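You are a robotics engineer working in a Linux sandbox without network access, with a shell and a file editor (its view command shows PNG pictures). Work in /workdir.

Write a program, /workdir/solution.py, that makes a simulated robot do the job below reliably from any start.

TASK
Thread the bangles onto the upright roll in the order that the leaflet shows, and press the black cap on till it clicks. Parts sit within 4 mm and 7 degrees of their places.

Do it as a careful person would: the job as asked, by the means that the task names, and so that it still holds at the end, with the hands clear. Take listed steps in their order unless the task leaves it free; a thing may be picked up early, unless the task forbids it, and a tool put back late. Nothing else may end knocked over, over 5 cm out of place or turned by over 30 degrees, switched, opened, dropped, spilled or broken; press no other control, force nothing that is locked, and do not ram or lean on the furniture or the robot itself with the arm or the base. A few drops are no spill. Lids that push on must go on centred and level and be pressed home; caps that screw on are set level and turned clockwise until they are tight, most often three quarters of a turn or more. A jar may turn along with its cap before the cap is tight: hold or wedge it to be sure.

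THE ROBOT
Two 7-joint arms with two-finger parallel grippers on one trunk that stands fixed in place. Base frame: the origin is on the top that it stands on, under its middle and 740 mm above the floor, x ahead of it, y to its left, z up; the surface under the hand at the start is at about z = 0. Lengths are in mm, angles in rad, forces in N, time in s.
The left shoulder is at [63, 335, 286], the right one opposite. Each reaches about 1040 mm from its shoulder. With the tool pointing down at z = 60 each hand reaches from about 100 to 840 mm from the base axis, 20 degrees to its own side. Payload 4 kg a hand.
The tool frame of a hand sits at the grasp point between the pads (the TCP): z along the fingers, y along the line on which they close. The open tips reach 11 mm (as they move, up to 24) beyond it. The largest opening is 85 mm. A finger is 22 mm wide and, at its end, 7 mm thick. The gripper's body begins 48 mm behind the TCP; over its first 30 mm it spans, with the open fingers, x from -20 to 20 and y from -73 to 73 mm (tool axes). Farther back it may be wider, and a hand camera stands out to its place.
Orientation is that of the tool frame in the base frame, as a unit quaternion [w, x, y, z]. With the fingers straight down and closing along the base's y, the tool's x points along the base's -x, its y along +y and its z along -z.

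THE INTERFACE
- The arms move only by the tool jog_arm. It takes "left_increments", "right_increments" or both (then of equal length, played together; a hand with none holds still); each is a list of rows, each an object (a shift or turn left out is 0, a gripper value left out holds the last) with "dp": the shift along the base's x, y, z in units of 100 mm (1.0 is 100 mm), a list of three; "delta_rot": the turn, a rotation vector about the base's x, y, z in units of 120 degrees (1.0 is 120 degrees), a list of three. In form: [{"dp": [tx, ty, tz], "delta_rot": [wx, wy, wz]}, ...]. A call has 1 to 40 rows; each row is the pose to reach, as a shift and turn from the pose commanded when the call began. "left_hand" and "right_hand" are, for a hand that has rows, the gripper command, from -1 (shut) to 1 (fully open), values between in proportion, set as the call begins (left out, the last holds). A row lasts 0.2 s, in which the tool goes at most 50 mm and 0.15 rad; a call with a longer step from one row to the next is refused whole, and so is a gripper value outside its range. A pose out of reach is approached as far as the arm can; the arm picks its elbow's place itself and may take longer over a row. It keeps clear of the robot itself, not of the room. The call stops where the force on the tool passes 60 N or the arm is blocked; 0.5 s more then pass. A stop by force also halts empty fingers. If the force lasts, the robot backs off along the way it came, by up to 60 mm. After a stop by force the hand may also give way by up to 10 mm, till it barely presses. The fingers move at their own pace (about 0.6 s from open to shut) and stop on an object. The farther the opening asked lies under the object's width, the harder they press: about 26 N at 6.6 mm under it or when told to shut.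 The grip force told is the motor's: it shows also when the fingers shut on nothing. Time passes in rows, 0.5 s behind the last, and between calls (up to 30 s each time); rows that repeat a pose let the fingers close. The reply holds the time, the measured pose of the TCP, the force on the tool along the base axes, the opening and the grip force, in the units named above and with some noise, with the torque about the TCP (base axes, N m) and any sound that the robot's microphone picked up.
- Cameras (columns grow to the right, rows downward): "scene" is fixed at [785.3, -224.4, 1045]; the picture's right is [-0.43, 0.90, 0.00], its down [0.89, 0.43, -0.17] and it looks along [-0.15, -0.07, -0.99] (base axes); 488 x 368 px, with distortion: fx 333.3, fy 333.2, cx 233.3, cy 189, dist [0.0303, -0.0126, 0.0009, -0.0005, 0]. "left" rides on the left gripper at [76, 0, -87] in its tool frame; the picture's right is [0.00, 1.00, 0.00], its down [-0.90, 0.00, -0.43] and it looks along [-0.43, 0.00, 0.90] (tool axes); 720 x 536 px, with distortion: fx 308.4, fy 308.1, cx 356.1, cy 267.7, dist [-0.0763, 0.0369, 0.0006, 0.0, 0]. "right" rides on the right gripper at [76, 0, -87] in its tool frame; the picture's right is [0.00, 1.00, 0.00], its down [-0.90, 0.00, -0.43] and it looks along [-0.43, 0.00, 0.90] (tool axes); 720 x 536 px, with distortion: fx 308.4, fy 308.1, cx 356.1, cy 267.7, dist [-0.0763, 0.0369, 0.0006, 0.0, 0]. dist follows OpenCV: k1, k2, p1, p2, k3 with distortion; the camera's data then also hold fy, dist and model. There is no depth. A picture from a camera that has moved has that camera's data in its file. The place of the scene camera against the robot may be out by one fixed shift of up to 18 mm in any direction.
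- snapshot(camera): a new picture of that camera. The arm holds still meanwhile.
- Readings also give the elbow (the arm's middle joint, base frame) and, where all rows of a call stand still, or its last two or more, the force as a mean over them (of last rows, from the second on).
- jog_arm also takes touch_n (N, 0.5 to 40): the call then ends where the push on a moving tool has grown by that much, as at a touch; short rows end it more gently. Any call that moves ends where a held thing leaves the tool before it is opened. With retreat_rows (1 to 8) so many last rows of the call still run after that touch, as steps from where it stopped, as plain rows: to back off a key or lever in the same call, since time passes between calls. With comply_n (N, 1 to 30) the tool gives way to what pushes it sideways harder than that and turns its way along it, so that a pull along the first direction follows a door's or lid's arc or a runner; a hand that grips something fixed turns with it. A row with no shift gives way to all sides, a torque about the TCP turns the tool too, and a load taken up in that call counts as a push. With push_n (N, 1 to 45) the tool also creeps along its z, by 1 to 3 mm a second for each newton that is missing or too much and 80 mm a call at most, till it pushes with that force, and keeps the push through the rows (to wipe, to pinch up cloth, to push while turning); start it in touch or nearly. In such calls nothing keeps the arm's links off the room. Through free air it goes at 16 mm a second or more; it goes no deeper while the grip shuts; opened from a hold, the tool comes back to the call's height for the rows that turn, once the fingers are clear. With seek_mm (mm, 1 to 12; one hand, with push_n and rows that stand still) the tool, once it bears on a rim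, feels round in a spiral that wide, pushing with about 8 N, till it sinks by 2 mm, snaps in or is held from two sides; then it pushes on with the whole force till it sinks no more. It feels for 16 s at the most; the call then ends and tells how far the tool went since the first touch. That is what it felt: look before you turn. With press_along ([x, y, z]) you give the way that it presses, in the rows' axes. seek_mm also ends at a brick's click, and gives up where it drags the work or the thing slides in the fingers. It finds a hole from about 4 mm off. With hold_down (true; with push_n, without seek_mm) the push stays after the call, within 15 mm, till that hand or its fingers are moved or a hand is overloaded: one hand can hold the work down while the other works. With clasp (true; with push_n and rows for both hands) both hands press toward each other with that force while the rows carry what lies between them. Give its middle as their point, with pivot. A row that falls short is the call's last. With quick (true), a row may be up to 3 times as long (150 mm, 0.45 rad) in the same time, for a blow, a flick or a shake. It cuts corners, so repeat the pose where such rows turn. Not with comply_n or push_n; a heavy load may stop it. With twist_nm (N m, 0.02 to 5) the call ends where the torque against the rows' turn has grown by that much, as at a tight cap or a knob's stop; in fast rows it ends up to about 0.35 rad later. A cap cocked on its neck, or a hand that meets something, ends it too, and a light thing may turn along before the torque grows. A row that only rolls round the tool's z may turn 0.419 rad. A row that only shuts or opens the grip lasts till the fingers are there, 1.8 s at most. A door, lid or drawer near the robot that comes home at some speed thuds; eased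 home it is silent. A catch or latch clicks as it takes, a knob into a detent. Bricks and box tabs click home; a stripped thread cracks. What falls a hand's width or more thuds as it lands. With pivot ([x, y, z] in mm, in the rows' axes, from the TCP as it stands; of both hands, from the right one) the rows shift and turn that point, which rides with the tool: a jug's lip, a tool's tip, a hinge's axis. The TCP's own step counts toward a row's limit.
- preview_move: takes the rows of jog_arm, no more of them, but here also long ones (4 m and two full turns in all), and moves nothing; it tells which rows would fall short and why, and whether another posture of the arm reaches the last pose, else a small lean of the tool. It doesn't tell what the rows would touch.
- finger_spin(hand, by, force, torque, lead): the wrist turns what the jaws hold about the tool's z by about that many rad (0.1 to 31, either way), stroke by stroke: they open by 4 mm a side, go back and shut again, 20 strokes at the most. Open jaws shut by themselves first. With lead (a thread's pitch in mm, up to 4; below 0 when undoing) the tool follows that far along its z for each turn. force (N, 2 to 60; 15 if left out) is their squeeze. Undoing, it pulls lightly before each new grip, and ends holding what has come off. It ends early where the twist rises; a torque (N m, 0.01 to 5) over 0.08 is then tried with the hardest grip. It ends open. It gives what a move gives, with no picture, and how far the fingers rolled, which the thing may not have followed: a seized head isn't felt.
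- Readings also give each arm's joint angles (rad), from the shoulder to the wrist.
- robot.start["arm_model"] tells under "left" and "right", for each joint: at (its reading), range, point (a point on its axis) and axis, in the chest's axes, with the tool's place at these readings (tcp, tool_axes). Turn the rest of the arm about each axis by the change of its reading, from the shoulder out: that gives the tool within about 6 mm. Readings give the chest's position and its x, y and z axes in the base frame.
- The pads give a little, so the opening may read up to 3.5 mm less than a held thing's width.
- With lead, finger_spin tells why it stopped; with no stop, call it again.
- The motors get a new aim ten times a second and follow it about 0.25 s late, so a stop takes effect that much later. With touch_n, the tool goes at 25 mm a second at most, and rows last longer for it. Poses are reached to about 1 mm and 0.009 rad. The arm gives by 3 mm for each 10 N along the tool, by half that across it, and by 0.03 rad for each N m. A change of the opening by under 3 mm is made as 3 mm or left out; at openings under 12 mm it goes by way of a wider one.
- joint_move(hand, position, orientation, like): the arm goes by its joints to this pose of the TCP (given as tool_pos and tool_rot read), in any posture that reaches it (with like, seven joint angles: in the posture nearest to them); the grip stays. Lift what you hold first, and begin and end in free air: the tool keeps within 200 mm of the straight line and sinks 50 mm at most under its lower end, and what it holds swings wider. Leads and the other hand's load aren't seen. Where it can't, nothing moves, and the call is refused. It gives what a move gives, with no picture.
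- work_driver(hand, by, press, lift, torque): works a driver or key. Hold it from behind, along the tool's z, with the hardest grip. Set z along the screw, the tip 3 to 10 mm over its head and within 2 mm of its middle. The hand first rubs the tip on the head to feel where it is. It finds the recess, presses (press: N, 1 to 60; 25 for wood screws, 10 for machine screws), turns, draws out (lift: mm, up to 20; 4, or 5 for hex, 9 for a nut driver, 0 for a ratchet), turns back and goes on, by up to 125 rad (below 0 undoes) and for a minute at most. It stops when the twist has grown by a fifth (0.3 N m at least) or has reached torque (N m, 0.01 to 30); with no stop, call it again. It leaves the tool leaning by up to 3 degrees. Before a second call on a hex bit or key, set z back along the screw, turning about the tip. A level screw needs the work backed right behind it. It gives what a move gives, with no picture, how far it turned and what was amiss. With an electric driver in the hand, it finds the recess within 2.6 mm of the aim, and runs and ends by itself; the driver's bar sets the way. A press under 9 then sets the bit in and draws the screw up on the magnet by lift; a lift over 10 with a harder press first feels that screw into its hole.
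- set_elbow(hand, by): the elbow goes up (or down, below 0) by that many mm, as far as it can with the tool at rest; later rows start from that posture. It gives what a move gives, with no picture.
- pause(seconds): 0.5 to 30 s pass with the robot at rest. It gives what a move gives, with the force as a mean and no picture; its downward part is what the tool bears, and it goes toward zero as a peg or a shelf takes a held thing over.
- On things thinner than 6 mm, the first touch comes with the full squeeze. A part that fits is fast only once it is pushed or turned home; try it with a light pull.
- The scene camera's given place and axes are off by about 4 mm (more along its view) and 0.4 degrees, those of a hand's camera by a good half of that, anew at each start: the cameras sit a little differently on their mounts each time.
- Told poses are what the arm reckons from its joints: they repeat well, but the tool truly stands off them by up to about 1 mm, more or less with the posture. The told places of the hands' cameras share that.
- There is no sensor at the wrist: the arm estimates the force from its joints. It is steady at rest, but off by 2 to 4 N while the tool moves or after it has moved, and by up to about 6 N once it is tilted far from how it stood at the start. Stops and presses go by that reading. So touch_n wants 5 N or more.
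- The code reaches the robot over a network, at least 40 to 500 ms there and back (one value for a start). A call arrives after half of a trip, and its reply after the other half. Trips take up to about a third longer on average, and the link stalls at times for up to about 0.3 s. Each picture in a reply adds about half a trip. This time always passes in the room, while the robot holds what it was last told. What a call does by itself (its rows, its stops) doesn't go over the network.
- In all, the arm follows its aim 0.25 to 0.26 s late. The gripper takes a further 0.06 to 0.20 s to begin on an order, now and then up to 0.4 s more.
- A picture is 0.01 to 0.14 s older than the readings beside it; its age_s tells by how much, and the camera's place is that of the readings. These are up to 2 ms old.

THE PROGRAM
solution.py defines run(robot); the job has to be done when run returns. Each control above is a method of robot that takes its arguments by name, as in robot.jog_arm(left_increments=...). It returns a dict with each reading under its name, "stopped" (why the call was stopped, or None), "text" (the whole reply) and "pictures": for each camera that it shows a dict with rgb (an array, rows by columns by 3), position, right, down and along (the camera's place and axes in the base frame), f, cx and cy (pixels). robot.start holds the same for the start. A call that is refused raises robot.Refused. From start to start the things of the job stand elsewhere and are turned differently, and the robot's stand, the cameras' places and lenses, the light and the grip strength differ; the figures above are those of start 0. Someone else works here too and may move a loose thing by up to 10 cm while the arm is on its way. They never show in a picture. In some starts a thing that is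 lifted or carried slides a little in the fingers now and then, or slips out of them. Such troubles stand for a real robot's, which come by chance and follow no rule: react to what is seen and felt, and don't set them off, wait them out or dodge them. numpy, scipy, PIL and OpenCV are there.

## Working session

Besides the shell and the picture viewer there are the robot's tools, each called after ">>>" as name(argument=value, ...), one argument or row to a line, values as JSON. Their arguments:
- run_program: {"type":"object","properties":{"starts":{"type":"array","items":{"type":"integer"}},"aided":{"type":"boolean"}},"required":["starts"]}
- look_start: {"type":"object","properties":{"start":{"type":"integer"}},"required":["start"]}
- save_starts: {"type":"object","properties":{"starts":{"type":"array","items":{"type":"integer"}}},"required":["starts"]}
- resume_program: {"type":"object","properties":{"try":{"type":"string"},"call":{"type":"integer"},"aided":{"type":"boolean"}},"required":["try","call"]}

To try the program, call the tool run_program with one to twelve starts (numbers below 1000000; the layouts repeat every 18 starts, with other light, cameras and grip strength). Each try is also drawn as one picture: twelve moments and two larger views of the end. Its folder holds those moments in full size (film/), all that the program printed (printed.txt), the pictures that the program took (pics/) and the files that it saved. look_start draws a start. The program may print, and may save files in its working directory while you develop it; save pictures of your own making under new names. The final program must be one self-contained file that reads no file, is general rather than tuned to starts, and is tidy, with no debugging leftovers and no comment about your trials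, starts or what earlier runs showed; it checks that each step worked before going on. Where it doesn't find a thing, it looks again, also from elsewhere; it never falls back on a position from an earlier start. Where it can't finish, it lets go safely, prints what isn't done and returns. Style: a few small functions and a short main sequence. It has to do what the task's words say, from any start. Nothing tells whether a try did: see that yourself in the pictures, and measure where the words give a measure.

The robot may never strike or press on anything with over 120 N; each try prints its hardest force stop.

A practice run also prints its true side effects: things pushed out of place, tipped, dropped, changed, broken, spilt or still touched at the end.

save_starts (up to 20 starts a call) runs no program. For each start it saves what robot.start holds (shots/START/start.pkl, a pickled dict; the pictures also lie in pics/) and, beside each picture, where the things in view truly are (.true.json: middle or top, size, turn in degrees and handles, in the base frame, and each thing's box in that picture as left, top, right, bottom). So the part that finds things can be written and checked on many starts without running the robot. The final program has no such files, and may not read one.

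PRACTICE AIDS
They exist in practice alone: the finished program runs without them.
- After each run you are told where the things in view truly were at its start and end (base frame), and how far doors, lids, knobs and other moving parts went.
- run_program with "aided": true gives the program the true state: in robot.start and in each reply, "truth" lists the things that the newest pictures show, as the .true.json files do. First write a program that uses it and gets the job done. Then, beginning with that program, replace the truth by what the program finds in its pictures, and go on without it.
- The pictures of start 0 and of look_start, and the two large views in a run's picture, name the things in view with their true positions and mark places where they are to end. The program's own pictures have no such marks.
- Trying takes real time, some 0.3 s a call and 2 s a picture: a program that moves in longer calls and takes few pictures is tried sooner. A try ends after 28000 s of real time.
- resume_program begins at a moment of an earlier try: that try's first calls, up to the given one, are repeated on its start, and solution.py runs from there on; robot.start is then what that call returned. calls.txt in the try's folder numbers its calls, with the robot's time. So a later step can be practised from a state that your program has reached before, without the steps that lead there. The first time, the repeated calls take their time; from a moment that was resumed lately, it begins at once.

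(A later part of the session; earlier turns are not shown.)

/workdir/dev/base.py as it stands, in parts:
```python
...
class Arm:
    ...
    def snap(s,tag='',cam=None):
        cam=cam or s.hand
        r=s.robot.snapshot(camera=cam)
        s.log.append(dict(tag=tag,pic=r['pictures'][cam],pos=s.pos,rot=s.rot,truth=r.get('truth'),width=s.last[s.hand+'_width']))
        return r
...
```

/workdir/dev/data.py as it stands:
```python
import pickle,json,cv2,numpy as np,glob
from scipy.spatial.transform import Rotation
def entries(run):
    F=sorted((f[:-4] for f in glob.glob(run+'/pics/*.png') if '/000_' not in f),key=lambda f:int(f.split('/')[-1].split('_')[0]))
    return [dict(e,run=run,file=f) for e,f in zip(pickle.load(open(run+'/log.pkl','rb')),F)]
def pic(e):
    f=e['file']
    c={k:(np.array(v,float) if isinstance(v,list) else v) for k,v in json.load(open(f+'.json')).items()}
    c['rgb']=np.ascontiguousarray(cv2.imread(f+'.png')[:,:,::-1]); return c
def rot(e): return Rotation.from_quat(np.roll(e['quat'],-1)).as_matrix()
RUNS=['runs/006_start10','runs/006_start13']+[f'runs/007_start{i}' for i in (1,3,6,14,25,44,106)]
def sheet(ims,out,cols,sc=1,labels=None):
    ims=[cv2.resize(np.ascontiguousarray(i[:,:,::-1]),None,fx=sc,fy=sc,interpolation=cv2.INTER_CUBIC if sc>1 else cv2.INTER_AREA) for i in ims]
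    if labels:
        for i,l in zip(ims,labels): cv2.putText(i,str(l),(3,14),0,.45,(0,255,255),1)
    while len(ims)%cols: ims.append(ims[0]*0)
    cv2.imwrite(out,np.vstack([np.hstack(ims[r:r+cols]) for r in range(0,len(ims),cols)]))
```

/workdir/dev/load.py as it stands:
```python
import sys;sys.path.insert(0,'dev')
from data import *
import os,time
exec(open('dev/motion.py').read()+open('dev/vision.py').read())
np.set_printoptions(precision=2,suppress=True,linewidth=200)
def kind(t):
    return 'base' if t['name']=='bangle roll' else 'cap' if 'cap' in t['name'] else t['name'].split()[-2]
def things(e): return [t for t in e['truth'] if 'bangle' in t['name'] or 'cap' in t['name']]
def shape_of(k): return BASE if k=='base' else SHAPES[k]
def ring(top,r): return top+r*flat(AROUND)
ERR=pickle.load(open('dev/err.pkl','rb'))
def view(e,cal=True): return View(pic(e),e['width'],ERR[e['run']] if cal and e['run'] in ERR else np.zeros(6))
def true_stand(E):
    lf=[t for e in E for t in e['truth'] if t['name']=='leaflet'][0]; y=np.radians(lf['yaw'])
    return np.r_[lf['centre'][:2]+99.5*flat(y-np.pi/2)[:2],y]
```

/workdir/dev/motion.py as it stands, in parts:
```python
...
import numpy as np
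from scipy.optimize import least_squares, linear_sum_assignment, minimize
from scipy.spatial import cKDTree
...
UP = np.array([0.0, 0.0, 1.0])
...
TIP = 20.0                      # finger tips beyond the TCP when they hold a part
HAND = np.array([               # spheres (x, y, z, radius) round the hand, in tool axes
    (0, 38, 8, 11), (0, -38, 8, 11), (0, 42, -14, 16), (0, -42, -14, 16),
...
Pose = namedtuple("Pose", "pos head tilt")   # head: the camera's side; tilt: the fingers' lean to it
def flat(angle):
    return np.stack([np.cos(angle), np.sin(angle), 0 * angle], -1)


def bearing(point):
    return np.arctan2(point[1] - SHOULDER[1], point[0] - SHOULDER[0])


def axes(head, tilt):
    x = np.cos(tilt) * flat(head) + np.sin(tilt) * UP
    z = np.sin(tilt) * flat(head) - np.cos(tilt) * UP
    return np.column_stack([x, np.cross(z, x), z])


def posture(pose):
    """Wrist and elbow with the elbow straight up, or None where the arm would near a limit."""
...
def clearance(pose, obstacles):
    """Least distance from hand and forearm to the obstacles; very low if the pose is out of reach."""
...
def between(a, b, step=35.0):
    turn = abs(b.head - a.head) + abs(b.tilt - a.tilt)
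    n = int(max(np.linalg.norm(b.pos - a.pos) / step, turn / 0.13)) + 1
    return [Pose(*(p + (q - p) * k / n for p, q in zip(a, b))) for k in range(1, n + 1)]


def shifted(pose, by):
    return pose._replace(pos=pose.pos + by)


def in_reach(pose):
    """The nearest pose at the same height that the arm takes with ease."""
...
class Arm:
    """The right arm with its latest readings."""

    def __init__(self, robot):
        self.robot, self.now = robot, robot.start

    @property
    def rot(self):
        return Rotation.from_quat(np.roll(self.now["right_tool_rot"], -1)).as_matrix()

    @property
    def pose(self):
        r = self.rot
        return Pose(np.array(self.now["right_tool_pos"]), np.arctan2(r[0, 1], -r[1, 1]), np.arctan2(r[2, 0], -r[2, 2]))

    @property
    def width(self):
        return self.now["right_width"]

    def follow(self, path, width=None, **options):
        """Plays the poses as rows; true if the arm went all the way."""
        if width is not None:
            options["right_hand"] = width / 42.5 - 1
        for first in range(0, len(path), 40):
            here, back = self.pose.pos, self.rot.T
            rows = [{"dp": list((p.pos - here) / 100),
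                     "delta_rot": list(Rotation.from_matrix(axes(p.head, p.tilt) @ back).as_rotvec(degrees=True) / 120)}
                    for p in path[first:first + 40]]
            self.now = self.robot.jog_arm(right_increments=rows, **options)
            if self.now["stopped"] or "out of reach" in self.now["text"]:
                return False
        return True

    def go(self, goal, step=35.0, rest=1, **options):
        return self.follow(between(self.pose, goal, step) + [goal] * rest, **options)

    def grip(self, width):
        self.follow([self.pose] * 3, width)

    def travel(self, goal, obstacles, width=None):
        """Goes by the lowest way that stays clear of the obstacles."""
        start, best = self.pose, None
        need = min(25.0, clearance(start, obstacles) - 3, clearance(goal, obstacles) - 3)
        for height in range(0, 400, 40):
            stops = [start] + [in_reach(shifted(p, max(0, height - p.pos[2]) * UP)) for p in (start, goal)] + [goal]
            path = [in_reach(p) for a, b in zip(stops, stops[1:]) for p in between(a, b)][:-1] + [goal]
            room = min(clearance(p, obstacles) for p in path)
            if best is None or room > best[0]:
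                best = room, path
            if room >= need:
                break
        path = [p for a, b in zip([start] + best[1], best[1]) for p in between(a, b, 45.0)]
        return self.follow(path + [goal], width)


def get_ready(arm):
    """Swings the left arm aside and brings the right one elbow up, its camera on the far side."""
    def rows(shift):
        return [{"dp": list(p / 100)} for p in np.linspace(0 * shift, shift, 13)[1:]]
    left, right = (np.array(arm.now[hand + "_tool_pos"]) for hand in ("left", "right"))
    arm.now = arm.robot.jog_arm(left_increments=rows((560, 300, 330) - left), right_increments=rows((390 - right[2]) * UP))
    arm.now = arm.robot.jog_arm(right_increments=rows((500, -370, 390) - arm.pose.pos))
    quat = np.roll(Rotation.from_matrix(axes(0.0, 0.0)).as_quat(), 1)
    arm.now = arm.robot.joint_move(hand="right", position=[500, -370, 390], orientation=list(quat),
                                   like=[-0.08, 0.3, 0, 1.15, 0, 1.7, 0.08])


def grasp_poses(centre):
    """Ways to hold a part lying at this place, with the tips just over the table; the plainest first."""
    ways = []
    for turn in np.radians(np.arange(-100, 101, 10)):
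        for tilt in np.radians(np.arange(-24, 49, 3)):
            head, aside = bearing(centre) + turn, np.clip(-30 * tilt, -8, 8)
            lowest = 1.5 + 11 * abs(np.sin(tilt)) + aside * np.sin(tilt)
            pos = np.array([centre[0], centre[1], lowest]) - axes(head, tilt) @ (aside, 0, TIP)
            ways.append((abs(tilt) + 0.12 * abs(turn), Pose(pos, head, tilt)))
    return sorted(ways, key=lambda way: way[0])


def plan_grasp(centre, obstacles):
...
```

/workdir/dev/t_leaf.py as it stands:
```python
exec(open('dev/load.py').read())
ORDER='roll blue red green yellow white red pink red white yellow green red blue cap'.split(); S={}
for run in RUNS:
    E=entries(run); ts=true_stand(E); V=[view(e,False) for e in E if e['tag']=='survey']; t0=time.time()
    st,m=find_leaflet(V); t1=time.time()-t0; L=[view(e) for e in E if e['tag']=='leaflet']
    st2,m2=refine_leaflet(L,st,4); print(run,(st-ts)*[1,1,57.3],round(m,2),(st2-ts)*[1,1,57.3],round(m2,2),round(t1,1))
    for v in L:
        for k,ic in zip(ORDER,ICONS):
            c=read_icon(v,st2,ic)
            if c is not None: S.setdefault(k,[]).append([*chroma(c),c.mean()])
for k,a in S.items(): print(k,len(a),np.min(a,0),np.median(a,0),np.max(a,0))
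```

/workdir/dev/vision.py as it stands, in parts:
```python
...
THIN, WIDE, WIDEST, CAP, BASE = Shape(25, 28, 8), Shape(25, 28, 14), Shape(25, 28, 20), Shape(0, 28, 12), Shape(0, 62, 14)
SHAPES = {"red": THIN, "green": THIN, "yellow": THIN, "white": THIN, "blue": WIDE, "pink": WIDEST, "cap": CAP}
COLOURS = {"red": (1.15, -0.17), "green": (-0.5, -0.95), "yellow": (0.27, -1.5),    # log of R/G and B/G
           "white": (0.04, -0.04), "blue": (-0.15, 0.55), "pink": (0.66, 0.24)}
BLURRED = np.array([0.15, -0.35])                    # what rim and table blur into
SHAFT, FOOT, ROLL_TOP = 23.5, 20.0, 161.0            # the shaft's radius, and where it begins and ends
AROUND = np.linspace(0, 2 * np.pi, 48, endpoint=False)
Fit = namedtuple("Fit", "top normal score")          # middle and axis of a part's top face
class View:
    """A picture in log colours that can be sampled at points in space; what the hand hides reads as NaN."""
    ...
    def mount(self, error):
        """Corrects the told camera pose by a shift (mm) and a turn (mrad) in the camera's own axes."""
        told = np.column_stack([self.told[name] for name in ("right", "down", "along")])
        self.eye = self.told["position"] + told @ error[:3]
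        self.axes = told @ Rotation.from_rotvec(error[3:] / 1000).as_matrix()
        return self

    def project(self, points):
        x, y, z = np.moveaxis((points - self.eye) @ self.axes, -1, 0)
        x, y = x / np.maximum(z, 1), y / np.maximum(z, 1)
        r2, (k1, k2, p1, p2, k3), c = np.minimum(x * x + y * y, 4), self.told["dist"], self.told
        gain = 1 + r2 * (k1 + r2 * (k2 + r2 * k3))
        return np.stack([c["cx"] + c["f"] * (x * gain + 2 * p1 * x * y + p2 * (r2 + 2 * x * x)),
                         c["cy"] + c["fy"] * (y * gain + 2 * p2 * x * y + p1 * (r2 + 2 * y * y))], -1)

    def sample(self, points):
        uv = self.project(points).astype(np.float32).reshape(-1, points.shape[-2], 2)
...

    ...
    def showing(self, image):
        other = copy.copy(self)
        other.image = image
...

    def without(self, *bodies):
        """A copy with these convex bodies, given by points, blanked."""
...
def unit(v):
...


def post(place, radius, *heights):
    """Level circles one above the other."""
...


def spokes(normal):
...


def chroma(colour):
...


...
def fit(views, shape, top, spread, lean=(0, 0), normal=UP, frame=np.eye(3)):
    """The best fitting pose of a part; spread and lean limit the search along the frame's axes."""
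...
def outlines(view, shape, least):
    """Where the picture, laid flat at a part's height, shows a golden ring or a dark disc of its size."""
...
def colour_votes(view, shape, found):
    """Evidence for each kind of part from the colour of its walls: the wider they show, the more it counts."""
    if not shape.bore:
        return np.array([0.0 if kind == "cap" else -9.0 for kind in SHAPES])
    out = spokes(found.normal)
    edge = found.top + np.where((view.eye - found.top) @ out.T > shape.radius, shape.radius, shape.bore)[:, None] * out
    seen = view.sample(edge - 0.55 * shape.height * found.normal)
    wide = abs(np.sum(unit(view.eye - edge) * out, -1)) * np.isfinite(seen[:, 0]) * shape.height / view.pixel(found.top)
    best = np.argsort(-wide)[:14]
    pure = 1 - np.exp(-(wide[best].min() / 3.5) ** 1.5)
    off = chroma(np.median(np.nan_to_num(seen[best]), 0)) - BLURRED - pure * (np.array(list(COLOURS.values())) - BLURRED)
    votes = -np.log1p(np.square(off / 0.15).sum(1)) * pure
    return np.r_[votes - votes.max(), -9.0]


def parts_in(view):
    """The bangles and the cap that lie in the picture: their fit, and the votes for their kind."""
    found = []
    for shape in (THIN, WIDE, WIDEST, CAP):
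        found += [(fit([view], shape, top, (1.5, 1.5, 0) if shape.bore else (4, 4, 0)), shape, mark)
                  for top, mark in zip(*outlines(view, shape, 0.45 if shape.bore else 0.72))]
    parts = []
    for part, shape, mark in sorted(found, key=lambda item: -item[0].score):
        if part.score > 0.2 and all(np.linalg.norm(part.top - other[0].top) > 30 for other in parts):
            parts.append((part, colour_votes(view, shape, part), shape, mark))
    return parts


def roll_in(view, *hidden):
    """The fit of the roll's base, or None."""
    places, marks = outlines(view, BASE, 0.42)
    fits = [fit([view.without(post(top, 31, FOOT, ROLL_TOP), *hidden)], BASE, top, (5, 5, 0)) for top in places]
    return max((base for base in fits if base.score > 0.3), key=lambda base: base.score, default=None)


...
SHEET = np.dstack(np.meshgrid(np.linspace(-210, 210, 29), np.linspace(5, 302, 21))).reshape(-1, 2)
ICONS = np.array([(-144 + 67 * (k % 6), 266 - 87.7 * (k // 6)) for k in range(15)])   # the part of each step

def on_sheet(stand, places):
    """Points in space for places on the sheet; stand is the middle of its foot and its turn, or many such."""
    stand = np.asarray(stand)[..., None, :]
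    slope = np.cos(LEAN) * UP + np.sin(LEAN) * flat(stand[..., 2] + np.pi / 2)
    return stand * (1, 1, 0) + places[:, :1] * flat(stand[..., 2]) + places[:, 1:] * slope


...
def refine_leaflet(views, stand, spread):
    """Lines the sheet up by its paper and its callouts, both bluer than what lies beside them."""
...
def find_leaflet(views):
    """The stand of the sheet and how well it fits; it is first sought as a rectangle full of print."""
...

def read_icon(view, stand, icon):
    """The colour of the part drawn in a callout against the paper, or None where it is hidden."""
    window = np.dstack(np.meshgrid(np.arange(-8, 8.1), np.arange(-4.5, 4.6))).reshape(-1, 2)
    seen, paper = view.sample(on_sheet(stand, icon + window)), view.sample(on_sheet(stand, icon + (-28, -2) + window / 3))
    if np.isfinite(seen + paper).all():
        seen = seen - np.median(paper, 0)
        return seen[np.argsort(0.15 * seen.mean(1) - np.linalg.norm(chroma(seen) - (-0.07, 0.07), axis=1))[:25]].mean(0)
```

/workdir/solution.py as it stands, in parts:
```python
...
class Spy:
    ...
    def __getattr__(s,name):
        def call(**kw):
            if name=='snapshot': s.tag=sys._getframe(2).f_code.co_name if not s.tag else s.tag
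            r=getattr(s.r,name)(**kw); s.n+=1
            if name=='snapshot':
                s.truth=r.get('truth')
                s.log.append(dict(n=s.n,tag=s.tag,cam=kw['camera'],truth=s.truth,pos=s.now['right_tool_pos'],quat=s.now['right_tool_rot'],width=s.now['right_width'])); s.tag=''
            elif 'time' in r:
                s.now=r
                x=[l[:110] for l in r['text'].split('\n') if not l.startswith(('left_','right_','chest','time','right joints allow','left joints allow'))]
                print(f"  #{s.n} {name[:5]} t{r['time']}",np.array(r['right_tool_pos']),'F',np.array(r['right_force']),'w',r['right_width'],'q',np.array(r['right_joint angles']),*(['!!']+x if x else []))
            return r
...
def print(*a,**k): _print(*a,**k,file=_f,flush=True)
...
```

```bash
cd /workdir
python3 - <<'E'
s=open('dev/vision.py').read()
a=s.index('def parts_in'); b=s.index('def roll_in')
s=s[:a]+'''def parts_in(view):
    """The bangles and the cap that lie in the picture: their fit, and the votes for their kind."""
    found, parts = [], []
    for shape in (THIN, WIDE, WIDEST, CAP):
        for top, mark in zip(*outlines(view, shape, 0.45 if shape.bore else 0.72)):
            part = fit([view], shape, top, (1.5, 1.5, 0) if shape.bore else (4, 4, 0))
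            found.append((mark * part.score * (1 if shape.bore else 0.55), part, shape))
    for merit, part, shape in sorted(found, key=lambda item: -item[0]):
        if merit > 0.15 and all(np.linalg.norm(part.top - other.top) > 24 for other, _ in parts):
            parts.append((part, colour_votes(view, shape, part)))
    return parts


'''+s[b:]
s=s.replace('''def roll_in(view, *hidden):
    """The fit of the roll's base, or None."""
    places, marks = outlines(view, BASE, 0.42)
    fits = [fit([view.without(post(top, 31, FOOT, ROLL_TOP), *hidden)], BASE, top, (5, 5, 0)) for top in places]
    return max((base for base in fits if base.score > 0.3), key=lambda base: base.score, default=None)
''','''def roll_in(view):
    """The fit of the roll's base, or None."""
    fits = [fit([view.without(post(top, 31, FOOT, ROLL_TOP))], BASE, top, (5, 5, 0)) for top in outlines(view, BASE, 0.42)[0]]
    return max((base for base in fits if base.score > 0.33), key=lambda base: base.score, default=None)


def stack_top(view, roll):
    """The height down to which the shaft is bare; takes a slanting view."""
    heights = np.arange(ROLL_TOP - 5, FOOT - 8, -0.5)
    near = np.arctan2(*(view.eye - roll)[1::-1]) + np.linspace(-0.7, 0.7, 15)
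    tint = np.median(chroma(view.sample(roll * (1, 1, 0) + THIN.bore * flat(near) + heights[:, None, None] * UP)), 1)
    return heights[np.argmax(np.linalg.norm(tint - np.median(tint[:8], 0), axis=1) > 0.17)]
''')
a=s.index('def read_icon')
s=s[:a]+'''def read_step(views, stand, icon):
    """The kind of part drawn in a callout, or None where that is hidden or unclear."""
    window, inks = np.dstack(np.meshgrid(np.arange(-8, 8.1), np.arange(-4.5, 4.6))).reshape(-1, 2), []
    for view in views:
        seen = view.sample(on_sheet(stand, icon + window)) - np.median(view.sample(on_sheet(stand, icon + (-28, -2) + window / 3)), 0)
        if np.isfinite(seen).all():
            ink = seen[np.argsort(0.15 * seen.mean(1) - np.linalg.norm(chroma(seen) - (-0.07, 0.07), axis=1))[:25]].mean(0)
            inks.append([*chroma(ink), 0.3 * ink.mean()])
    if inks:
        off = sorted((np.linalg.norm(np.mean(inks, 0) - ink), kind) for kind, ink in INKS.items())
        return off[0][1] if off[0][0] < 0.7 * off[1][0] else None
'''
s=s.replace('''

def on_sheet''','''INKS = {"red": (0.32, 0.02, -0.26), "green": (-0.18, -0.17, -0.28), "yellow": (0.11, -0.26, -0.22), "white": (0, 0.01, -0.18),
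        "blue": (-0.15, 0.53, -0.33), "pink": (0.58, 0.27, -0.23), "cap": (0, 0.04, -0.37)}        # tint and shade in print


def on_sheet''',1)
open('dev/vision.py','w').write(s)

s=open('dev/motion.py').read()
s=s.replace("from scipy.optimize import least_squares, linear_sum_assignment, minimize","from scipy.optimize import least_squares")
s=s.replace("HAND = np.array([","CRUISE = 215.0                  # the least height for going across: over the roll, wherever it stands\nOPEN, GRIP = 69.0, 46.0         # openings round a part and for holding it\nHAND = np.array([")
a=s.index('    def travel'); b=s.index('def get_ready')
s=s[:a]+'''    def travel(self, goal, obstacles, width=None):
        """Goes up, across and down, by the lowest way that stays clear of the obstacles."""
        start, best = self.pose, None
        need = min(35.0, clearance(start, obstacles) - 3, clearance(goal, obstacles) - 3)
        for height in np.arange(CRUISE, 420, 40):
            stops = [start] + [in_reach(shifted(p, max(0, height - p.pos[2]) * UP)) for p in (start, goal)] + [goal]
            path = [in_reach(p) for a, b in zip(stops, stops[1:]) for p in between(a, b)][:-1] + [goal]
            room = min(clearance(p, obstacles) for p in path)
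            if best is None or room > best[0]:
                best = room, path
            if room >= need:
                break
        path = [p for a, b in zip([start] + best[1], best[1]) for p in between(a, b, 45.0)]
        return self.follow(path + [goal], width)


'''+s[b:]
s=s.replace('''    def follow(self''','''    @property
    def holds(self):
        return GRIP + 4 < self.width < OPEN - 6

    def follow(self''')
a=s.index('def grasp_poses')
s=s[:a]+'''def plan_grasp(foot, obstacles, failed):
    """The plainest clear way to hold a part, with the tips just over its foot; None if out of reach."""
    ways, best = [], (np.inf, None)
    for turn in np.radians(np.arange(-100, 101, 10)):
        for tilt in np.radians(np.arange(-24, 49, 3)):
            head, aside = bearing(foot) + turn, np.clip(-30 * tilt, -8, 8)
            lowest = 1.5 + 11 * abs(np.sin(tilt)) + aside * np.sin(tilt)
            pose = Pose(foot + lowest * UP - axes(head, tilt) @ (aside, 0, TIP), head, tilt)
            ways.append((abs(tilt) + 0.12 * abs(turn) + sum(0.5 for other in failed if abs(other - head) < 0.4), pose))
    for cost, pose in sorted(ways, key=lambda way: way[0]):
        if cost < best[0] and posture(pose) and posture(shifted(pose, 45 * UP)):
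            room = min(clearance(shifted(pose, h * UP), obstacles) for h in (0, 20, 45))
            best = min(best, (cost + 0.05 * max(0, 12 - room), pose), key=lambda way: way[0])
    return best[1]


def best_head(pose_for, place, obstacles):
    """Of the poses that pose_for gives for a head, the plainest clear one; None if there is none."""
    poses = [pose_for(bearing(place) + turn) for turn in sorted(np.radians(np.arange(-105, 106, 15)), key=abs)]
    pose = max(poses, key=lambda pose: min(clearance(pose, obstacles), 25))
    return pose if clearance(pose, obstacles) > 3 else None
'''
open('dev/motion.py','w').write(s)
E
cat > dev/job.py <<'E'


# ---------------------------------------------------------------- what lies where

LOOKOUTS = [Pose(np.array([x, y, 330.0]), np.radians(head), np.radians(tilt)) for x, y, head, tilt in (
    (500, -370, 0, 0), (400, -250, 40, -5), (560, -200, 60, 15), (720, -380, 0, 25), (640, -520, -60, 15), (520, -400, -90, 0),
    (560, -650, -50, 10), (700, -620, -20, 30), (780, -480, 0, 35), (620, -330, 0, 5), (420, -120, 60, 15), (360, -300, 0, -15))]


class Unfinished(Exception):
    pass


class Part:
    """A loose bangle or the cap, with the evidence for its kind and the grips that failed on it."""

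    def __init__(self):
        self.top, self.votes, self.sightings, self.failed = None, 0, [], []

    @property
    def kind(self):
        return list(SHAPES)[np.argmax(self.votes)]

    def doubt(self, kind):
        return self.votes.max() - self.votes[list(SHAPES).index(kind)]

    def sight(self, view, top, votes):
        self.votes = self.votes + votes
        shape = SHAPES[self.kind]
        top = view.eye + (top - view.eye) * (view.eye[2] - shape.height) / (view.eye[2] - top[2])
        self.top = fit([view], shape, top, (0.7, 0.7, 0)).top
        self.sightings.append((view.showing(None), view.project(self.top)))


class Bench:
    """What the robot knows of the roll, the leaflet, the loose parts and its own camera."""

    def __init__(self, arm):
        self.arm, self.error = arm, np.zeros(6)
        self.roll, self.leaflet, self.parts, self.spots, self.stack = None, None, [], [], FOOT

    def obstacles(self, but=None, roll=True):
        bodies = [post(part.top, 27, part.top[2]) for part in self.parts if part is not but] + [1e4 * UP]
        if self.leaflet is not None:
            bodies.append(on_sheet(self.leaflet, SHEET))
        if self.roll is not None and roll:
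            bodies += [post(self.roll, BASE.radius, BASE.height), post(self.roll, 28, *np.arange(FOOT, 170, 10))]
        return cKDTree(np.vstack(bodies))

    def look(self, pose=None):
        if pose:
            self.arm.travel(in_reach(pose), self.obstacles())
        return View(self.arm.robot.snapshot(camera="right")["pictures"]["right"], self.arm.width, self.error)

    def note_roll(self, view):
        """Takes the roll's place from the picture; false if it does not show."""
        base = roll_in(view.without(on_sheet(self.leaflet, SHEET)))
        if base:
            self.roll = base.top
        return base is not None

    def note(self, view):
        """Takes in all that the picture shows, forgets what is plainly gone, and gives the parts seen."""
        self.note_roll(view)
        view = view.without(on_sheet(self.leaflet, SHEET), *([] if self.roll is None else [post(self.roll, 31, FOOT, ROLL_TOP + 8)]))
        seen = []
        for found, votes in parts_in(view):
            known = [part for part in self.parts if part not in seen and np.linalg.norm((part.top - found.top)[:2]) < 16]
            seen.append(known[0] if known else Part())
            seen[-1].sight(view, found.top, votes)
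        self.parts = [part for part in self.parts if part in seen or unit(view.eye - part.top)[2] < 0.75
                      or np.isnan(view.sample(post(part.top, 34, part.top[2]))).any()] + [p for p in seen if p not in self.parts]
        return seen

    def calibrate(self):
        """Finds how the camera sits on its mount, so that all sightings of each part agree."""
        parts = [part for part in self.parts if len(part.sightings) > 1]

        def misfit(x):
            tops = [part.top + (*shift, 0) for part, shift in zip(parts, x[6:].reshape(-1, 2))]
            return np.concatenate([x[:6] / 6] + [view.mount(x[:6]).project(top) - pixel
                                                 for part, top in zip(parts, tops) for view, pixel in part.sightings])
        self.error = least_squares(misfit, np.r_[self.error, np.zeros(2 * len(parts))], loss="soft_l1", f_scale=0.7, max_nfev=15).x[:6]

    def survey(self):
        """Finds the leaflet, the roll and the parts."""
        views = []
        for poses in (LOOKOUTS[:6], LOOKOUTS[6:]):
            views += [self.look(pose) for pose in poses]
            stand, mark = find_leaflet(views)
            if mark > 0.25:
                break
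        else:
            raise Unfinished("the leaflet was not found")
        self.leaflet = stand
        for view in views:
            self.note(view)
        self.calibrate()
        self.spots = [part.top * (1, 1, 0) for part in self.parts if len(part.sightings) > 1]
        if self.roll is None:
            self.find_roll()

    def seek(self, place, found):
        """Looks from ever farther round a place until found(view) holds."""
        above = Pose(np.array([place[0], place[1], 290.0]), bearing(place), 0.0)
        for pose in [above] + sorted(LOOKOUTS, key=lambda pose: np.linalg.norm(pose.pos - place)):
            if found(self.look(pose)):
                return True
        return False

    def find_roll(self):
        if not self.seek(self.arm.pose.pos, self.note_roll):
            raise Unfinished("the roll was not found")

    def likeliest(self, kind):
        """The newest part of that kind, else one whose colour is still in doubt."""
        parts = [part for part in self.parts if part.doubt(kind) < 1.2 and len(part.failed) < 5]
        return min(parts[::-1], key=lambda part: part.doubt(kind), default=None)

    def find(self, kind):
        if not self.likeliest(kind) and not self.seek(self.arm.pose.pos, lambda view: self.note(view) and self.likeliest(kind)):
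            raise Unfinished(f"no {kind} part within reach was found")
        return self.likeliest(kind)

    def slanting_look(self):
        """A view of the roll from the side, in which its place has just been checked."""
        for _ in range(3):
            roll = self.roll
            pose = best_head(lambda head: Pose(roll + (CRUISE - roll[2]) * UP + 75 * flat(head), head, -0.3), roll, self.obstacles())
            view = self.look(pose)
            self.note(view)
            if not self.note_roll(view):
                self.find_roll()
            elif np.linalg.norm(self.roll - roll) < 15:
                return view
        raise Unfinished("the roll could not be seen from the side")


# ---------------------------------------------------------------- the job

def read_leaflet(bench):
    """The kinds of part in the order of the leaflet's steps; its first step only shows the roll."""
    views = []
    for places in (((-20, 150, 300), (115, 150, 300)), ((-100, 95, 250), (20, 95, 250), (140, 95, 250))):
        for along, before, height in places:
            head = bench.leaflet[2] - np.pi / 2
            foot = on_sheet(bench.leaflet, np.array([[along, 0]]))[0]
            views.append(bench.look(Pose(foot + (before - 100) * flat(head) + height * UP, head, -0.5)))
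        bench.leaflet, _ = refine_leaflet(views, bench.leaflet, 4)
        order = [read_step(views, bench.leaflet, icon) for icon in ICONS[1:]]
        if all(order) and order.count("cap") == 1 and order[-1] == "cap":
            return order
    raise Unfinished("the leaflet could not be read")


def lie_of(view, part):
    """How a part lies: flat on the table, unless it plainly fits better leaning on something."""
    shape = SHAPES[part.kind]
    level = fit([view], shape, part.top, (0.5, 0.5, 0))
    leaning = fit([view], shape, part.top + 5 * unit(view.eye - part.top), (2, 2, 4), lean=(0.1, 0.1))
    return leaning if leaning.score > 1.15 * level.score and leaning.top[2] > shape.height + 2 else level


def pick(bench, kind):
    """Grips a part of that kind; gives its fit in tool axes, or None if that failed."""
    arm, part = bench.arm, bench.find(kind)
    grasp = plan_grasp(part.top * (1, 1, 0), bench.obstacles(but=part), part.failed)
    if grasp is None:
        bench.parts.remove(part)
        return None
    arm.travel(in_reach(shifted(grasp, (CRUISE - grasp.pos[2]) * UP)), bench.obstacles(), OPEN)
    for low in (False, True):
        view, before = bench.look(), part.top
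        if part not in bench.note(view) or part.doubt(kind) > (0 if low else 1.2):
            part.failed.append(grasp.head)
            return None
        lie = lie_of(view, part) if low else Fit(part.top, UP, 0)
        new = plan_grasp(lie.top - SHAPES[part.kind].height * lie.normal, bench.obstacles(but=part), part.failed)
        if new is None or low and abs(new.head - grasp.head) + abs(new.tilt - grasp.tilt) > 0.6:
            return None
        grasp = new
        if not arm.go(in_reach(shifted(grasp, (40 if low else arm.pose.pos[2] - grasp.pos[2]) * UP)), rest=0):
            return None
        arm.go(shifted(grasp, (0 if low else 40) * UP), touch_n=7 if low else 12)
        if arm.pose.pos[2] > grasp.pos[2] + (3 if low else 45):
            part.failed.append(grasp.head)
            return None
    arm.grip(GRIP)
    if not arm.holds:
        part.failed.append(grasp.head)
        arm.grip(OPEN)
        return None
    bench.parts.remove(part)
    return Fit(arm.rot.T @ (lie.top - arm.pose.pos), arm.rot.T @ lie.normal, lie.score)


def holding(held, shape, foot, head):
    """The pose that holds the part level with the middle of its underside at that place."""
    tilt = np.arctan2(held.normal[0], -held.normal[2])
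    return Pose(foot + shape.height * UP - axes(head, tilt) @ held.top, head, tilt)


def in_hand(bench, view, kind, held):
    """The held part's fit in tool axes, or None if it is the wrong one, askew or not to be made out."""
    arm, shape, bare = bench.arm, SHAPES[kind], View(view.told, np.inf, bench.error)
    found = fit([bare], shape, arm.pose.pos + arm.rot @ (held.top * (1, 0, 1)), (2.5, 0.7, 5), (0.05, 0.03), arm.rot @ held.normal, arm.rot)
    normal = arm.rot.T @ found.normal
    if found.score > 0.27 and abs(normal[1]) < 0.1 and colour_votes(bare, shape, found)[list(SHAPES).index(kind)] > -0.7:
        return Fit(arm.rot.T @ (found.top - arm.pose.pos), normal, found.score)


def body(arm, held, shape):
    top, normal = arm.pose.pos + arm.rot @ held.top, arm.rot @ held.normal
    return np.vstack([top - depth * normal + 31 * spokes(normal) for depth in (0, shape.height)])


def let_go(arm):
    arm.grip(OPEN)
    arm.go(in_reach(shifted(arm.pose, max(20, CRUISE - arm.pose.pos[2]) * UP)))


def set_down(bench, kind, held):
    """Lays the held part on a free place of the table."""
    arm, obstacles = bench.arm, bench.obstacles()
    spots = [spot for spot in bench.spots if obstacles.query(spot + 8 * UP)[0] > 42]
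    for spot in sorted(spots, key=lambda spot: np.linalg.norm(spot - bench.roll)):
        pose = best_head(lambda head: holding(held, SHAPES[kind], spot, head), spot, obstacles)
        if pose:
            arm.travel(shifted(pose, 30 * UP), obstacles)
            break
    else:
        pose = shifted(arm.pose, (TIP - arm.pose.pos[2]) * UP)
    arm.go(pose, touch_n=7)
    let_go(arm)
    bench.note(bench.look())


def thread(bench, kind, held):
    """Lowers the held part over the roll's top and lets it go there; where that fails, it is set down."""
    arm, shape, checked = bench.arm, SHAPES[kind], False

    def over(height):
        foot = np.array([*bench.roll[:2], height])
        return best_head(lambda head: holding(held, shape, foot, head), foot, bench.obstacles(roll=False))
    for _ in range(8):
        if not over(ROLL_TOP + 30):
            break
        arm.travel(over(ROLL_TOP + 30), bench.obstacles(roll=False))
        if not arm.holds:
            break
        view = bench.look()
        held, last = in_hand(bench, view, kind, held), held
        if not held:
            held = last
            break
        if not bench.note_roll(view.without(body(arm, held, shape))) and not checked:
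            bench.find_roll()
            checked = True
            continue
        pose, checked = over(ROLL_TOP + 8), False
        if pose and np.linalg.norm((pose.pos - arm.pose.pos)[:2]) < 6 and lower(bench, kind, held, pose):
            return let_go(arm)
    return set_down(bench, kind, held) if arm.holds else let_go(arm)


def lower(bench, kind, held, start):
    """Takes the held part down the roll as far as stack and palm allow; false if it is not on it."""
    arm, roll = bench.arm, bench.roll
    above = start.pos[2] - ROLL_TOP - 8                                  # the TCP over the part's underside
    tips = TIP * np.cos(start.tilt) + 11 * abs(np.sin(start.tilt))
    palm = 48 * np.cos(start.tilt) - 20 * abs(np.sin(start.tilt))
    rest = ROLL_TOP - 10 if kind == "cap" else bench.stack + 2
    lowest = max(rest + above, bench.stack + 2 + tips, ROLL_TOP + 5 - palm)
    if arm.go(start):
        arm.go(shifted(start, (lowest - start.pos[2]) * UP), touch_n=7)
    if arm.holds and arm.pose.pos[2] - above < ROLL_TOP - (4 if kind == "cap" else 13):
        bench.note_roll(bench.look().without(body(arm, held, SHAPES[kind])))
        if np.linalg.norm(bench.roll - roll) < 10:
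            return True
    if arm.holds:
        arm.go(shifted(arm.pose, (start.pos[2] + 10 - arm.pose.pos[2]) * UP))
    return False


def is_on(bench, kind):
    """Whether the part sits on the roll, on top of the others."""
    view = bench.slanting_look()
    if kind == "cap":
        cap = fit([view], CAP, np.array([*bench.roll[:2], ROLL_TOP + 4]), (2, 2, 2))
        return cap.score > 0.3 and np.linalg.norm((cap.top - bench.roll)[:2]) < 6
    risen = stack_top(view, bench.roll) - bench.stack
    return risen > SHAPES[kind].height / 2


def put_on(bench, kind):
    for _ in range(14):
        held = pick(bench, kind)
        if held:
            thread(bench, kind, held)
            if is_on(bench, kind):
                bench.stack += SHAPES[kind].height
                return
    raise Unfinished(f"the {kind} part did not go on")


def press_cap(bench):
    """Presses the cap with shut fingers, a little harder each time, until it clicks."""
    arm = bench.arm
    for _ in range(5):
        roll = bench.roll
        pose = best_head(lambda head: Pose(np.array([*roll[:2], CRUISE]), head, 0.0), roll, bench.obstacles(roll=False))
        arm.travel(pose, bench.obstacles(), 0)
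        if not bench.note_roll(bench.look()):
            bench.find_roll()
        if np.linalg.norm(bench.roll - roll) > 3:
            continue
        idle, heard = arm.now["right_force"][2], False
        arm.go(shifted(pose, (ROLL_TOP + TIP - CRUISE) * UP), touch_n=7)
        while not heard and arm.now["right_force"][2] - idle < 46 and arm.pose.pos[2] > ROLL_TOP + TIP + 1:
            heard = "heard" in arm.now["text"] or arm.go(shifted(arm.pose, -2.5 * UP), rest=2) and "heard" in arm.now["text"]
        arm.go(shifted(arm.pose, 35 * UP))
        arm.grip(OPEN)
        if not is_on(bench, "cap"):
            put_on(bench, "cap")
        elif heard:
            return
    raise Unfinished("the cap did not click")


def run(robot):
    arm = Arm(robot)
    bench, left = Bench(arm), ["all bangles", "cap"]
    try:
        get_ready(arm)
        bench.survey()
        left = read_leaflet(bench)
        while left:
            put_on(bench, left[0])
            left.pop(0)
        press_cap(bench)
        print("Done: the bangles are on in the leaflet's order, and the cap has clicked.")
    except (Unfinished, robot.Refused) as trouble:
        print(f"Not done: {trouble}. Still to go on: {', '.join(left) or 'nothing, but the cap is not pressed home'}.")
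    arm.travel(LOOKOUTS[0], bench.obstacles())
E
sed -i "s/^exec(open('dev\/motion.py').read()+open('dev\/vision.py').read())/exec(open('dev\/motion.py').read()+open('dev\/vision.py').read()+open('dev\/job.py').read())/" dev/load.py
cat > dev/t_survey.py <<'E'
exec(open('dev/load.py').read())
ORDER='blue red green yellow white red pink red white yellow green red blue cap'.split()
for run in RUNS[int(sys.argv[1])::2]:
    E=entries(run); S=[e for e in E if e['tag']=='survey']; b=Bench(None); it=iter(S); b.look=lambda pose: view(next(it),False); t0=time.time(); b.survey(); t1=time.time()-t0
    T={tuple(t['centre']):t for e in S for t in things(e) if kind(t)!='base'}.values(); bad=[]
    for p in b.parts:
        t=min(T,key=lambda t:np.linalg.norm((t['centre']-p.top)[:2])); d=np.linalg.norm((t['centre']-p.top)[:2]); m=-np.sort(p.votes-p.votes.max())[-2]
        if d>15 or kind(t)!=p.kind or m<.5: bad.append((p.kind,kind(t) if d<15 else 'FP',len(p.sightings),round(float(m),1),round(float(p.doubt(kind(t))),1)))
    D=[];Z=[]
    for e in E:
        if e['tag'].startswith('low'):
            v=View(pic(e),e['width'],b.error); k=e['tag'].split()[1]; t=min([t for t in things(e) if kind(t)==k],key=lambda t:np.linalg.norm(np.array(t['centre'])-e['pos']),default=None)
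            if t is None: continue
            top=np.r_[t['centre'][:2],SHAPES[k].height]
            if np.linalg.norm((top-e['pos'])[:2])<40: D.append(((fit([v],SHAPES[k],top,(2,2,0)).top-top)@rot(e))[:2])
    L=[View(pic(e),e['width'],b.error) for e in E if e['tag']=='leaflet']; st,_=refine_leaflet(L,b.leaflet,4)
    print(run,len(b.parts),len(T),bad,'dErr',b.error-ERR[run],'low',np.mean(D,0),np.std(D,0),[read_step(L,st,i) for i in ICONS[1:]]==ORDER,round(t1))
E
export OMP_NUM_THREADS=1 OPENBLAS_NUM_THREADS=1; python3 dev/t_survey.py 0 & python3 dev/t_survey.py 1; wait
```

```text
runs/006_start13 14 14 [] dErr [ 0.32  0.4  -0.08  0.43 -0.49 -0.62] low [-0.47  0.26] [0.56 0.34] False 10
runs/007_start3 14 14 [('red', 'red', 6, 0.0, 0.0), ('white', 'red', 6, 0.3, 0.3), ('yellow', 'yellow', 4, 0.5, 0.0), ('yellow', 'yellow', 2, 0.2, 0.0)] dErr [-0.36  0.25  0.56 -0.11  1.06  0.41] low [-0.18 -0.09] [0.44 0.25] False 11
runs/007_start14 14 14 [] dErr [ 0.5   0.68  0.02  0.82 -1.09 -0.07] low [-0.68  0.43] [0.22 0.29] False 12
runs/007_start44 14 14 [] dErr [ 0.69 -0.32 -0.13 -0.61 -1.66 -0.75] low [0.24 0.51] [0.35 0.38] False 11
runs/006_start10 14 14 [] dErr [ 1.35 -0.11 -0.18 -0.13 -1.73  1.58] low [0.17 1.05] [0.2  0.34] False 9
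runs/007_start1 14 14 [('green', 'green', 3, 0.4, 0.0), ('yellow', 'yellow', 4, 0.2, 0.0), ('red', 'red', 3, 0.3, 0.0)] dErr [ 0.79 -0.49 -0.53 -0.32 -1.12 -0.26] low [0.58 0.65] [0.27 0.32] False 10
runs/007_start6 14 14 [('white', 'yellow', 6, 1.4, 2.2), ('white', 'red', 6, 0.6, 1.2), ('white', 'white', 2, 0.3, 0.0), ('red', 'red', 3, 0.5, 0.0), ('green', 'green', 3, 0.1, 0.0)] dErr [ 0.56 -0.88 -0.38 -1.77 -0.81 -0.41] low [0.71 0.51] [0.3  0.29] False 11
runs/007_start25 14 14 [('yellow', 'yellow', 3, 0.2, 0.0), ('red', 'red', 5, 0.3, 0.0), ('red', 'red', 4, 0.3, 0.0), ('white', 'red', 4, 0.6, 1.0)] dErr [ 0.56 -0.7  -0.44 -0.98 -1.31 -0.88] low [0.65 0.41] [0.33 0.41] False 12
runs/007_start106 14 14 [('yellow', 'green', 4, 0.1, 0.1), ('white', 'white', 2, 0.2, 0.0)] dErr [-0.21 -0.09 -0.88  0.76 -0.59 -1.17] low [ 0.47 -0.1 ] [0.41 0.44] False 11
```

```bash
cd /workdir; python3 - <<'E'
s=open('dev/vision.py').read()
a=s.index('    best = np.argsort(-wide)[:14]'); b=s.index('def parts_in')
s=s[:a]+'''    shown = np.isfinite(seen[:, 0])
    wide, tint = wide[shown], chroma(seen[shown])[np.argsort(wide[shown])]
    pure = 1 - np.exp(-(np.percentile(wide, 70) / 3.5) ** 1.5)
    blur, wall = np.median(tint[:len(tint) // 6], 0), np.median(tint[-len(tint) // 4:], 0)   # narrow walls blur into rim and table
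    expected = blur + pure * np.linspace(0.5, 1.1, 7)[:, None, None] * (list(COLOURS.values()) - blur)
    votes = -np.log1p(np.square((wall - expected) / (0.03 + 0.1 * pure)).sum(-1).min(0)) * pure
    return np.r_[votes - votes.max(), -9.0]


'''+s[b:]
s=s.replace(" * np.isfinite(seen[:, 0]) * shape.height"," * shape.height").replace("BLURRED = np.array([0.15, -0.35])                    # what rim and table blur into\n","")
open('dev/vision.py','w').write(s)
E
sed -i "s/\[read_step(L,st,i) for i in ICONS\[1:\]\]==ORDER/[(o,r) for o,i in zip(ORDER,ICONS[1:]) for r in [read_step(L,st,i)] if r!=o]/; s/,'dErr',b.error-ERR\[run\],'low',np.mean(D,0),np.std(D,0)//" dev/t_survey.py
export OMP_NUM_THREADS=1 OPENBLAS_NUM_THREADS=1; python3 dev/t_survey.py 0 & python3 dev/t_survey.py 1; wait;  python3 dev/t_leaf.py 2>&1 | tail -1
```

```text
runs/006_start13 14 14 [('white', 'white', 4, 0.1, 0.0)] [('white', None)] 11
runs/007_start3 14 14 [('yellow', 'green', 3, 0.6, 0.6), ('yellow', 'red', 6, 0.2, 0.2), ('yellow', 'red', 6, 0.9, 0.9), ('green', 'green', 3, 0.1, 0.0)] [('white', None)] 11
runs/007_start14 14 14 [('yellow', 'green', 4, 0.2, 0.2)] [('white', None)] 11
runs/007_start44 14 14 [('yellow', 'green', 3, 1.5, 1.5), ('white', 'white', 3, 0.3, 0.0)] [('white', None)] 12
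runs/006_start10 14 14 [('yellow', 'green', 4, 0.2, 0.2)] [('white', None)] 11
runs/007_start1 14 14 [('yellow', 'green', 3, 0.1, 0.1), ('yellow', 'green', 3, 0.6, 0.6)] [('white', None)] 10
runs/007_start6 14 14 [('yellow', 'green', 3, 0.1, 0.1)] [('white', None)] 11
runs/007_start25 14 14 [('white', 'red', 4, 0.3, 0.3)] [('red', None), ('white', None)] 13
runs/007_start106 14 14 [('yellow', 'green', 4, 0.7, 0.7), ('white', 'white', 2, 0.2, 0.0)] [('white', None)] 11
NameError: name 'read_icon' is not defined
```

```bash
cd /workdir; cat > dev/t_col.py <<'E'
exec(open('dev/load.py').read())
D=[]
for run in RUNS:
    E=entries(run); lf=on_sheet(true_stand(E),SHEET)
    for e in [e for e in E if e['tag'].split()[0] in('survey',)]+[e for e in E if e['tag'].split()[0] in('high','low','stack')][::2]:
        T=things(e); v=view(e).without(lf,*[post(t['centre'],31,20,170) for t in T if kind(t)=='base'])
        for t in T:
            k=kind(t)
            if k in('base','cap') or t['centre'][2]>12: continue
            s=SHAPES[k]; top=np.r_[t['centre'][:2],s.height]
            if np.isfinite(v.sample(ring(top,31))[:,0]).mean()<.7 or unit(v.eye-top)[2]<.65: continue
            f=fit([v],s,top,(1,1,0)); out=spokes(UP)
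            edge=f.top+np.where((v.eye-f.top)@out.T>28,28,25)[:,None]*out
            D.append(dict(run=run,tag=e['tag'].split()[0],k=k,id=tuple(t['centre']),seen=v.sample(edge-.55*s.height*UP),near=(v.eye-f.top)@out.T>28,
              wide=abs(np.sum(unit(v.eye-edge)*out,-1))*s.height/v.pixel(f.top),table=np.nanmedian(v.sample(ring(top*[1,1,0],40)),0)))
pickle.dump(D,open('/tmp/col.pkl','wb')); print(len(D))
E
python3 dev/t_col.py; cat > /tmp/b.py <<'E'
exec(open('dev/load.py').read())
D=pickle.load(open('/tmp/col.pkl','rb')); K=list(COLOURS)
for d in D:
    ok=np.isfinite(d['seen'][:,0]); w=d['wide'][ok]; c=d['seen'][ok][np.argsort(w)]
    d['w']=np.percentile(w,75); d['blur']=np.median(c[:len(c)//6],0); d['wall']=np.median(c[-len(c)//4:],0)
im=np.full((840,1500,3),255,np.uint8); C=dict(red=(0,0,255),green=(0,160,0),yellow=(0,200,220),white=(120,120,120),blue=(255,0,0),pink=(200,0,255))
for d in D:
    col=np.searchsorted([1.5,2.5,3.5,5.5],d['w'])-1
    if col<0: continue
    r=d['wall']-np.nan_to_num(d['table']-d['table'].mean()-np.array([.14,.05,-.19]))*0; ch=chroma(r); l=(d['wall']-d['table']).mean()
    cv2.circle(im,(int(130+ch[0]*180+375*col),int(120-ch[1]*180)),2,C[d['k']],-1)
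    cv2.circle(im,(int(130+ch[0]*180+375*col),int(520-l*180)),2,C[d['k']],-1)
cv2.imwrite('v/a1.png',im)
for k in K:
    a=np.array([d['wall']-d['table'].mean() for d in D if d['k']==k and d['w']>6]); print(k,len(a),np.nanmedian(a,0),np.nanstd(a.mean(1)))
print(np.nanmedian([d['blur']-d['table'].mean() for d in D if d['w']<4],0),np.nanmedian([d['table']-d['table'].mean() for d in D],0))
E
python3 /tmp/b.py
```

```text
801
red 38 [-0.4  -1.42 -1.6 ] 0.094999164
green 5 [-1.13 -0.82 -1.55] 0.108433776
yellow 22 [-0.09 -0.36 -1.76] 0.12815727
white 1 [-0.33 -0.38 -0.45] 0.0
blue 28 [-1.27 -1.1  -0.59] 0.1267194
pink 36 [-0.37 -0.98 -0.79] 0.2294733
[-0.   -0.15 -0.49] [ 0.1   0.02 -0.12]
```

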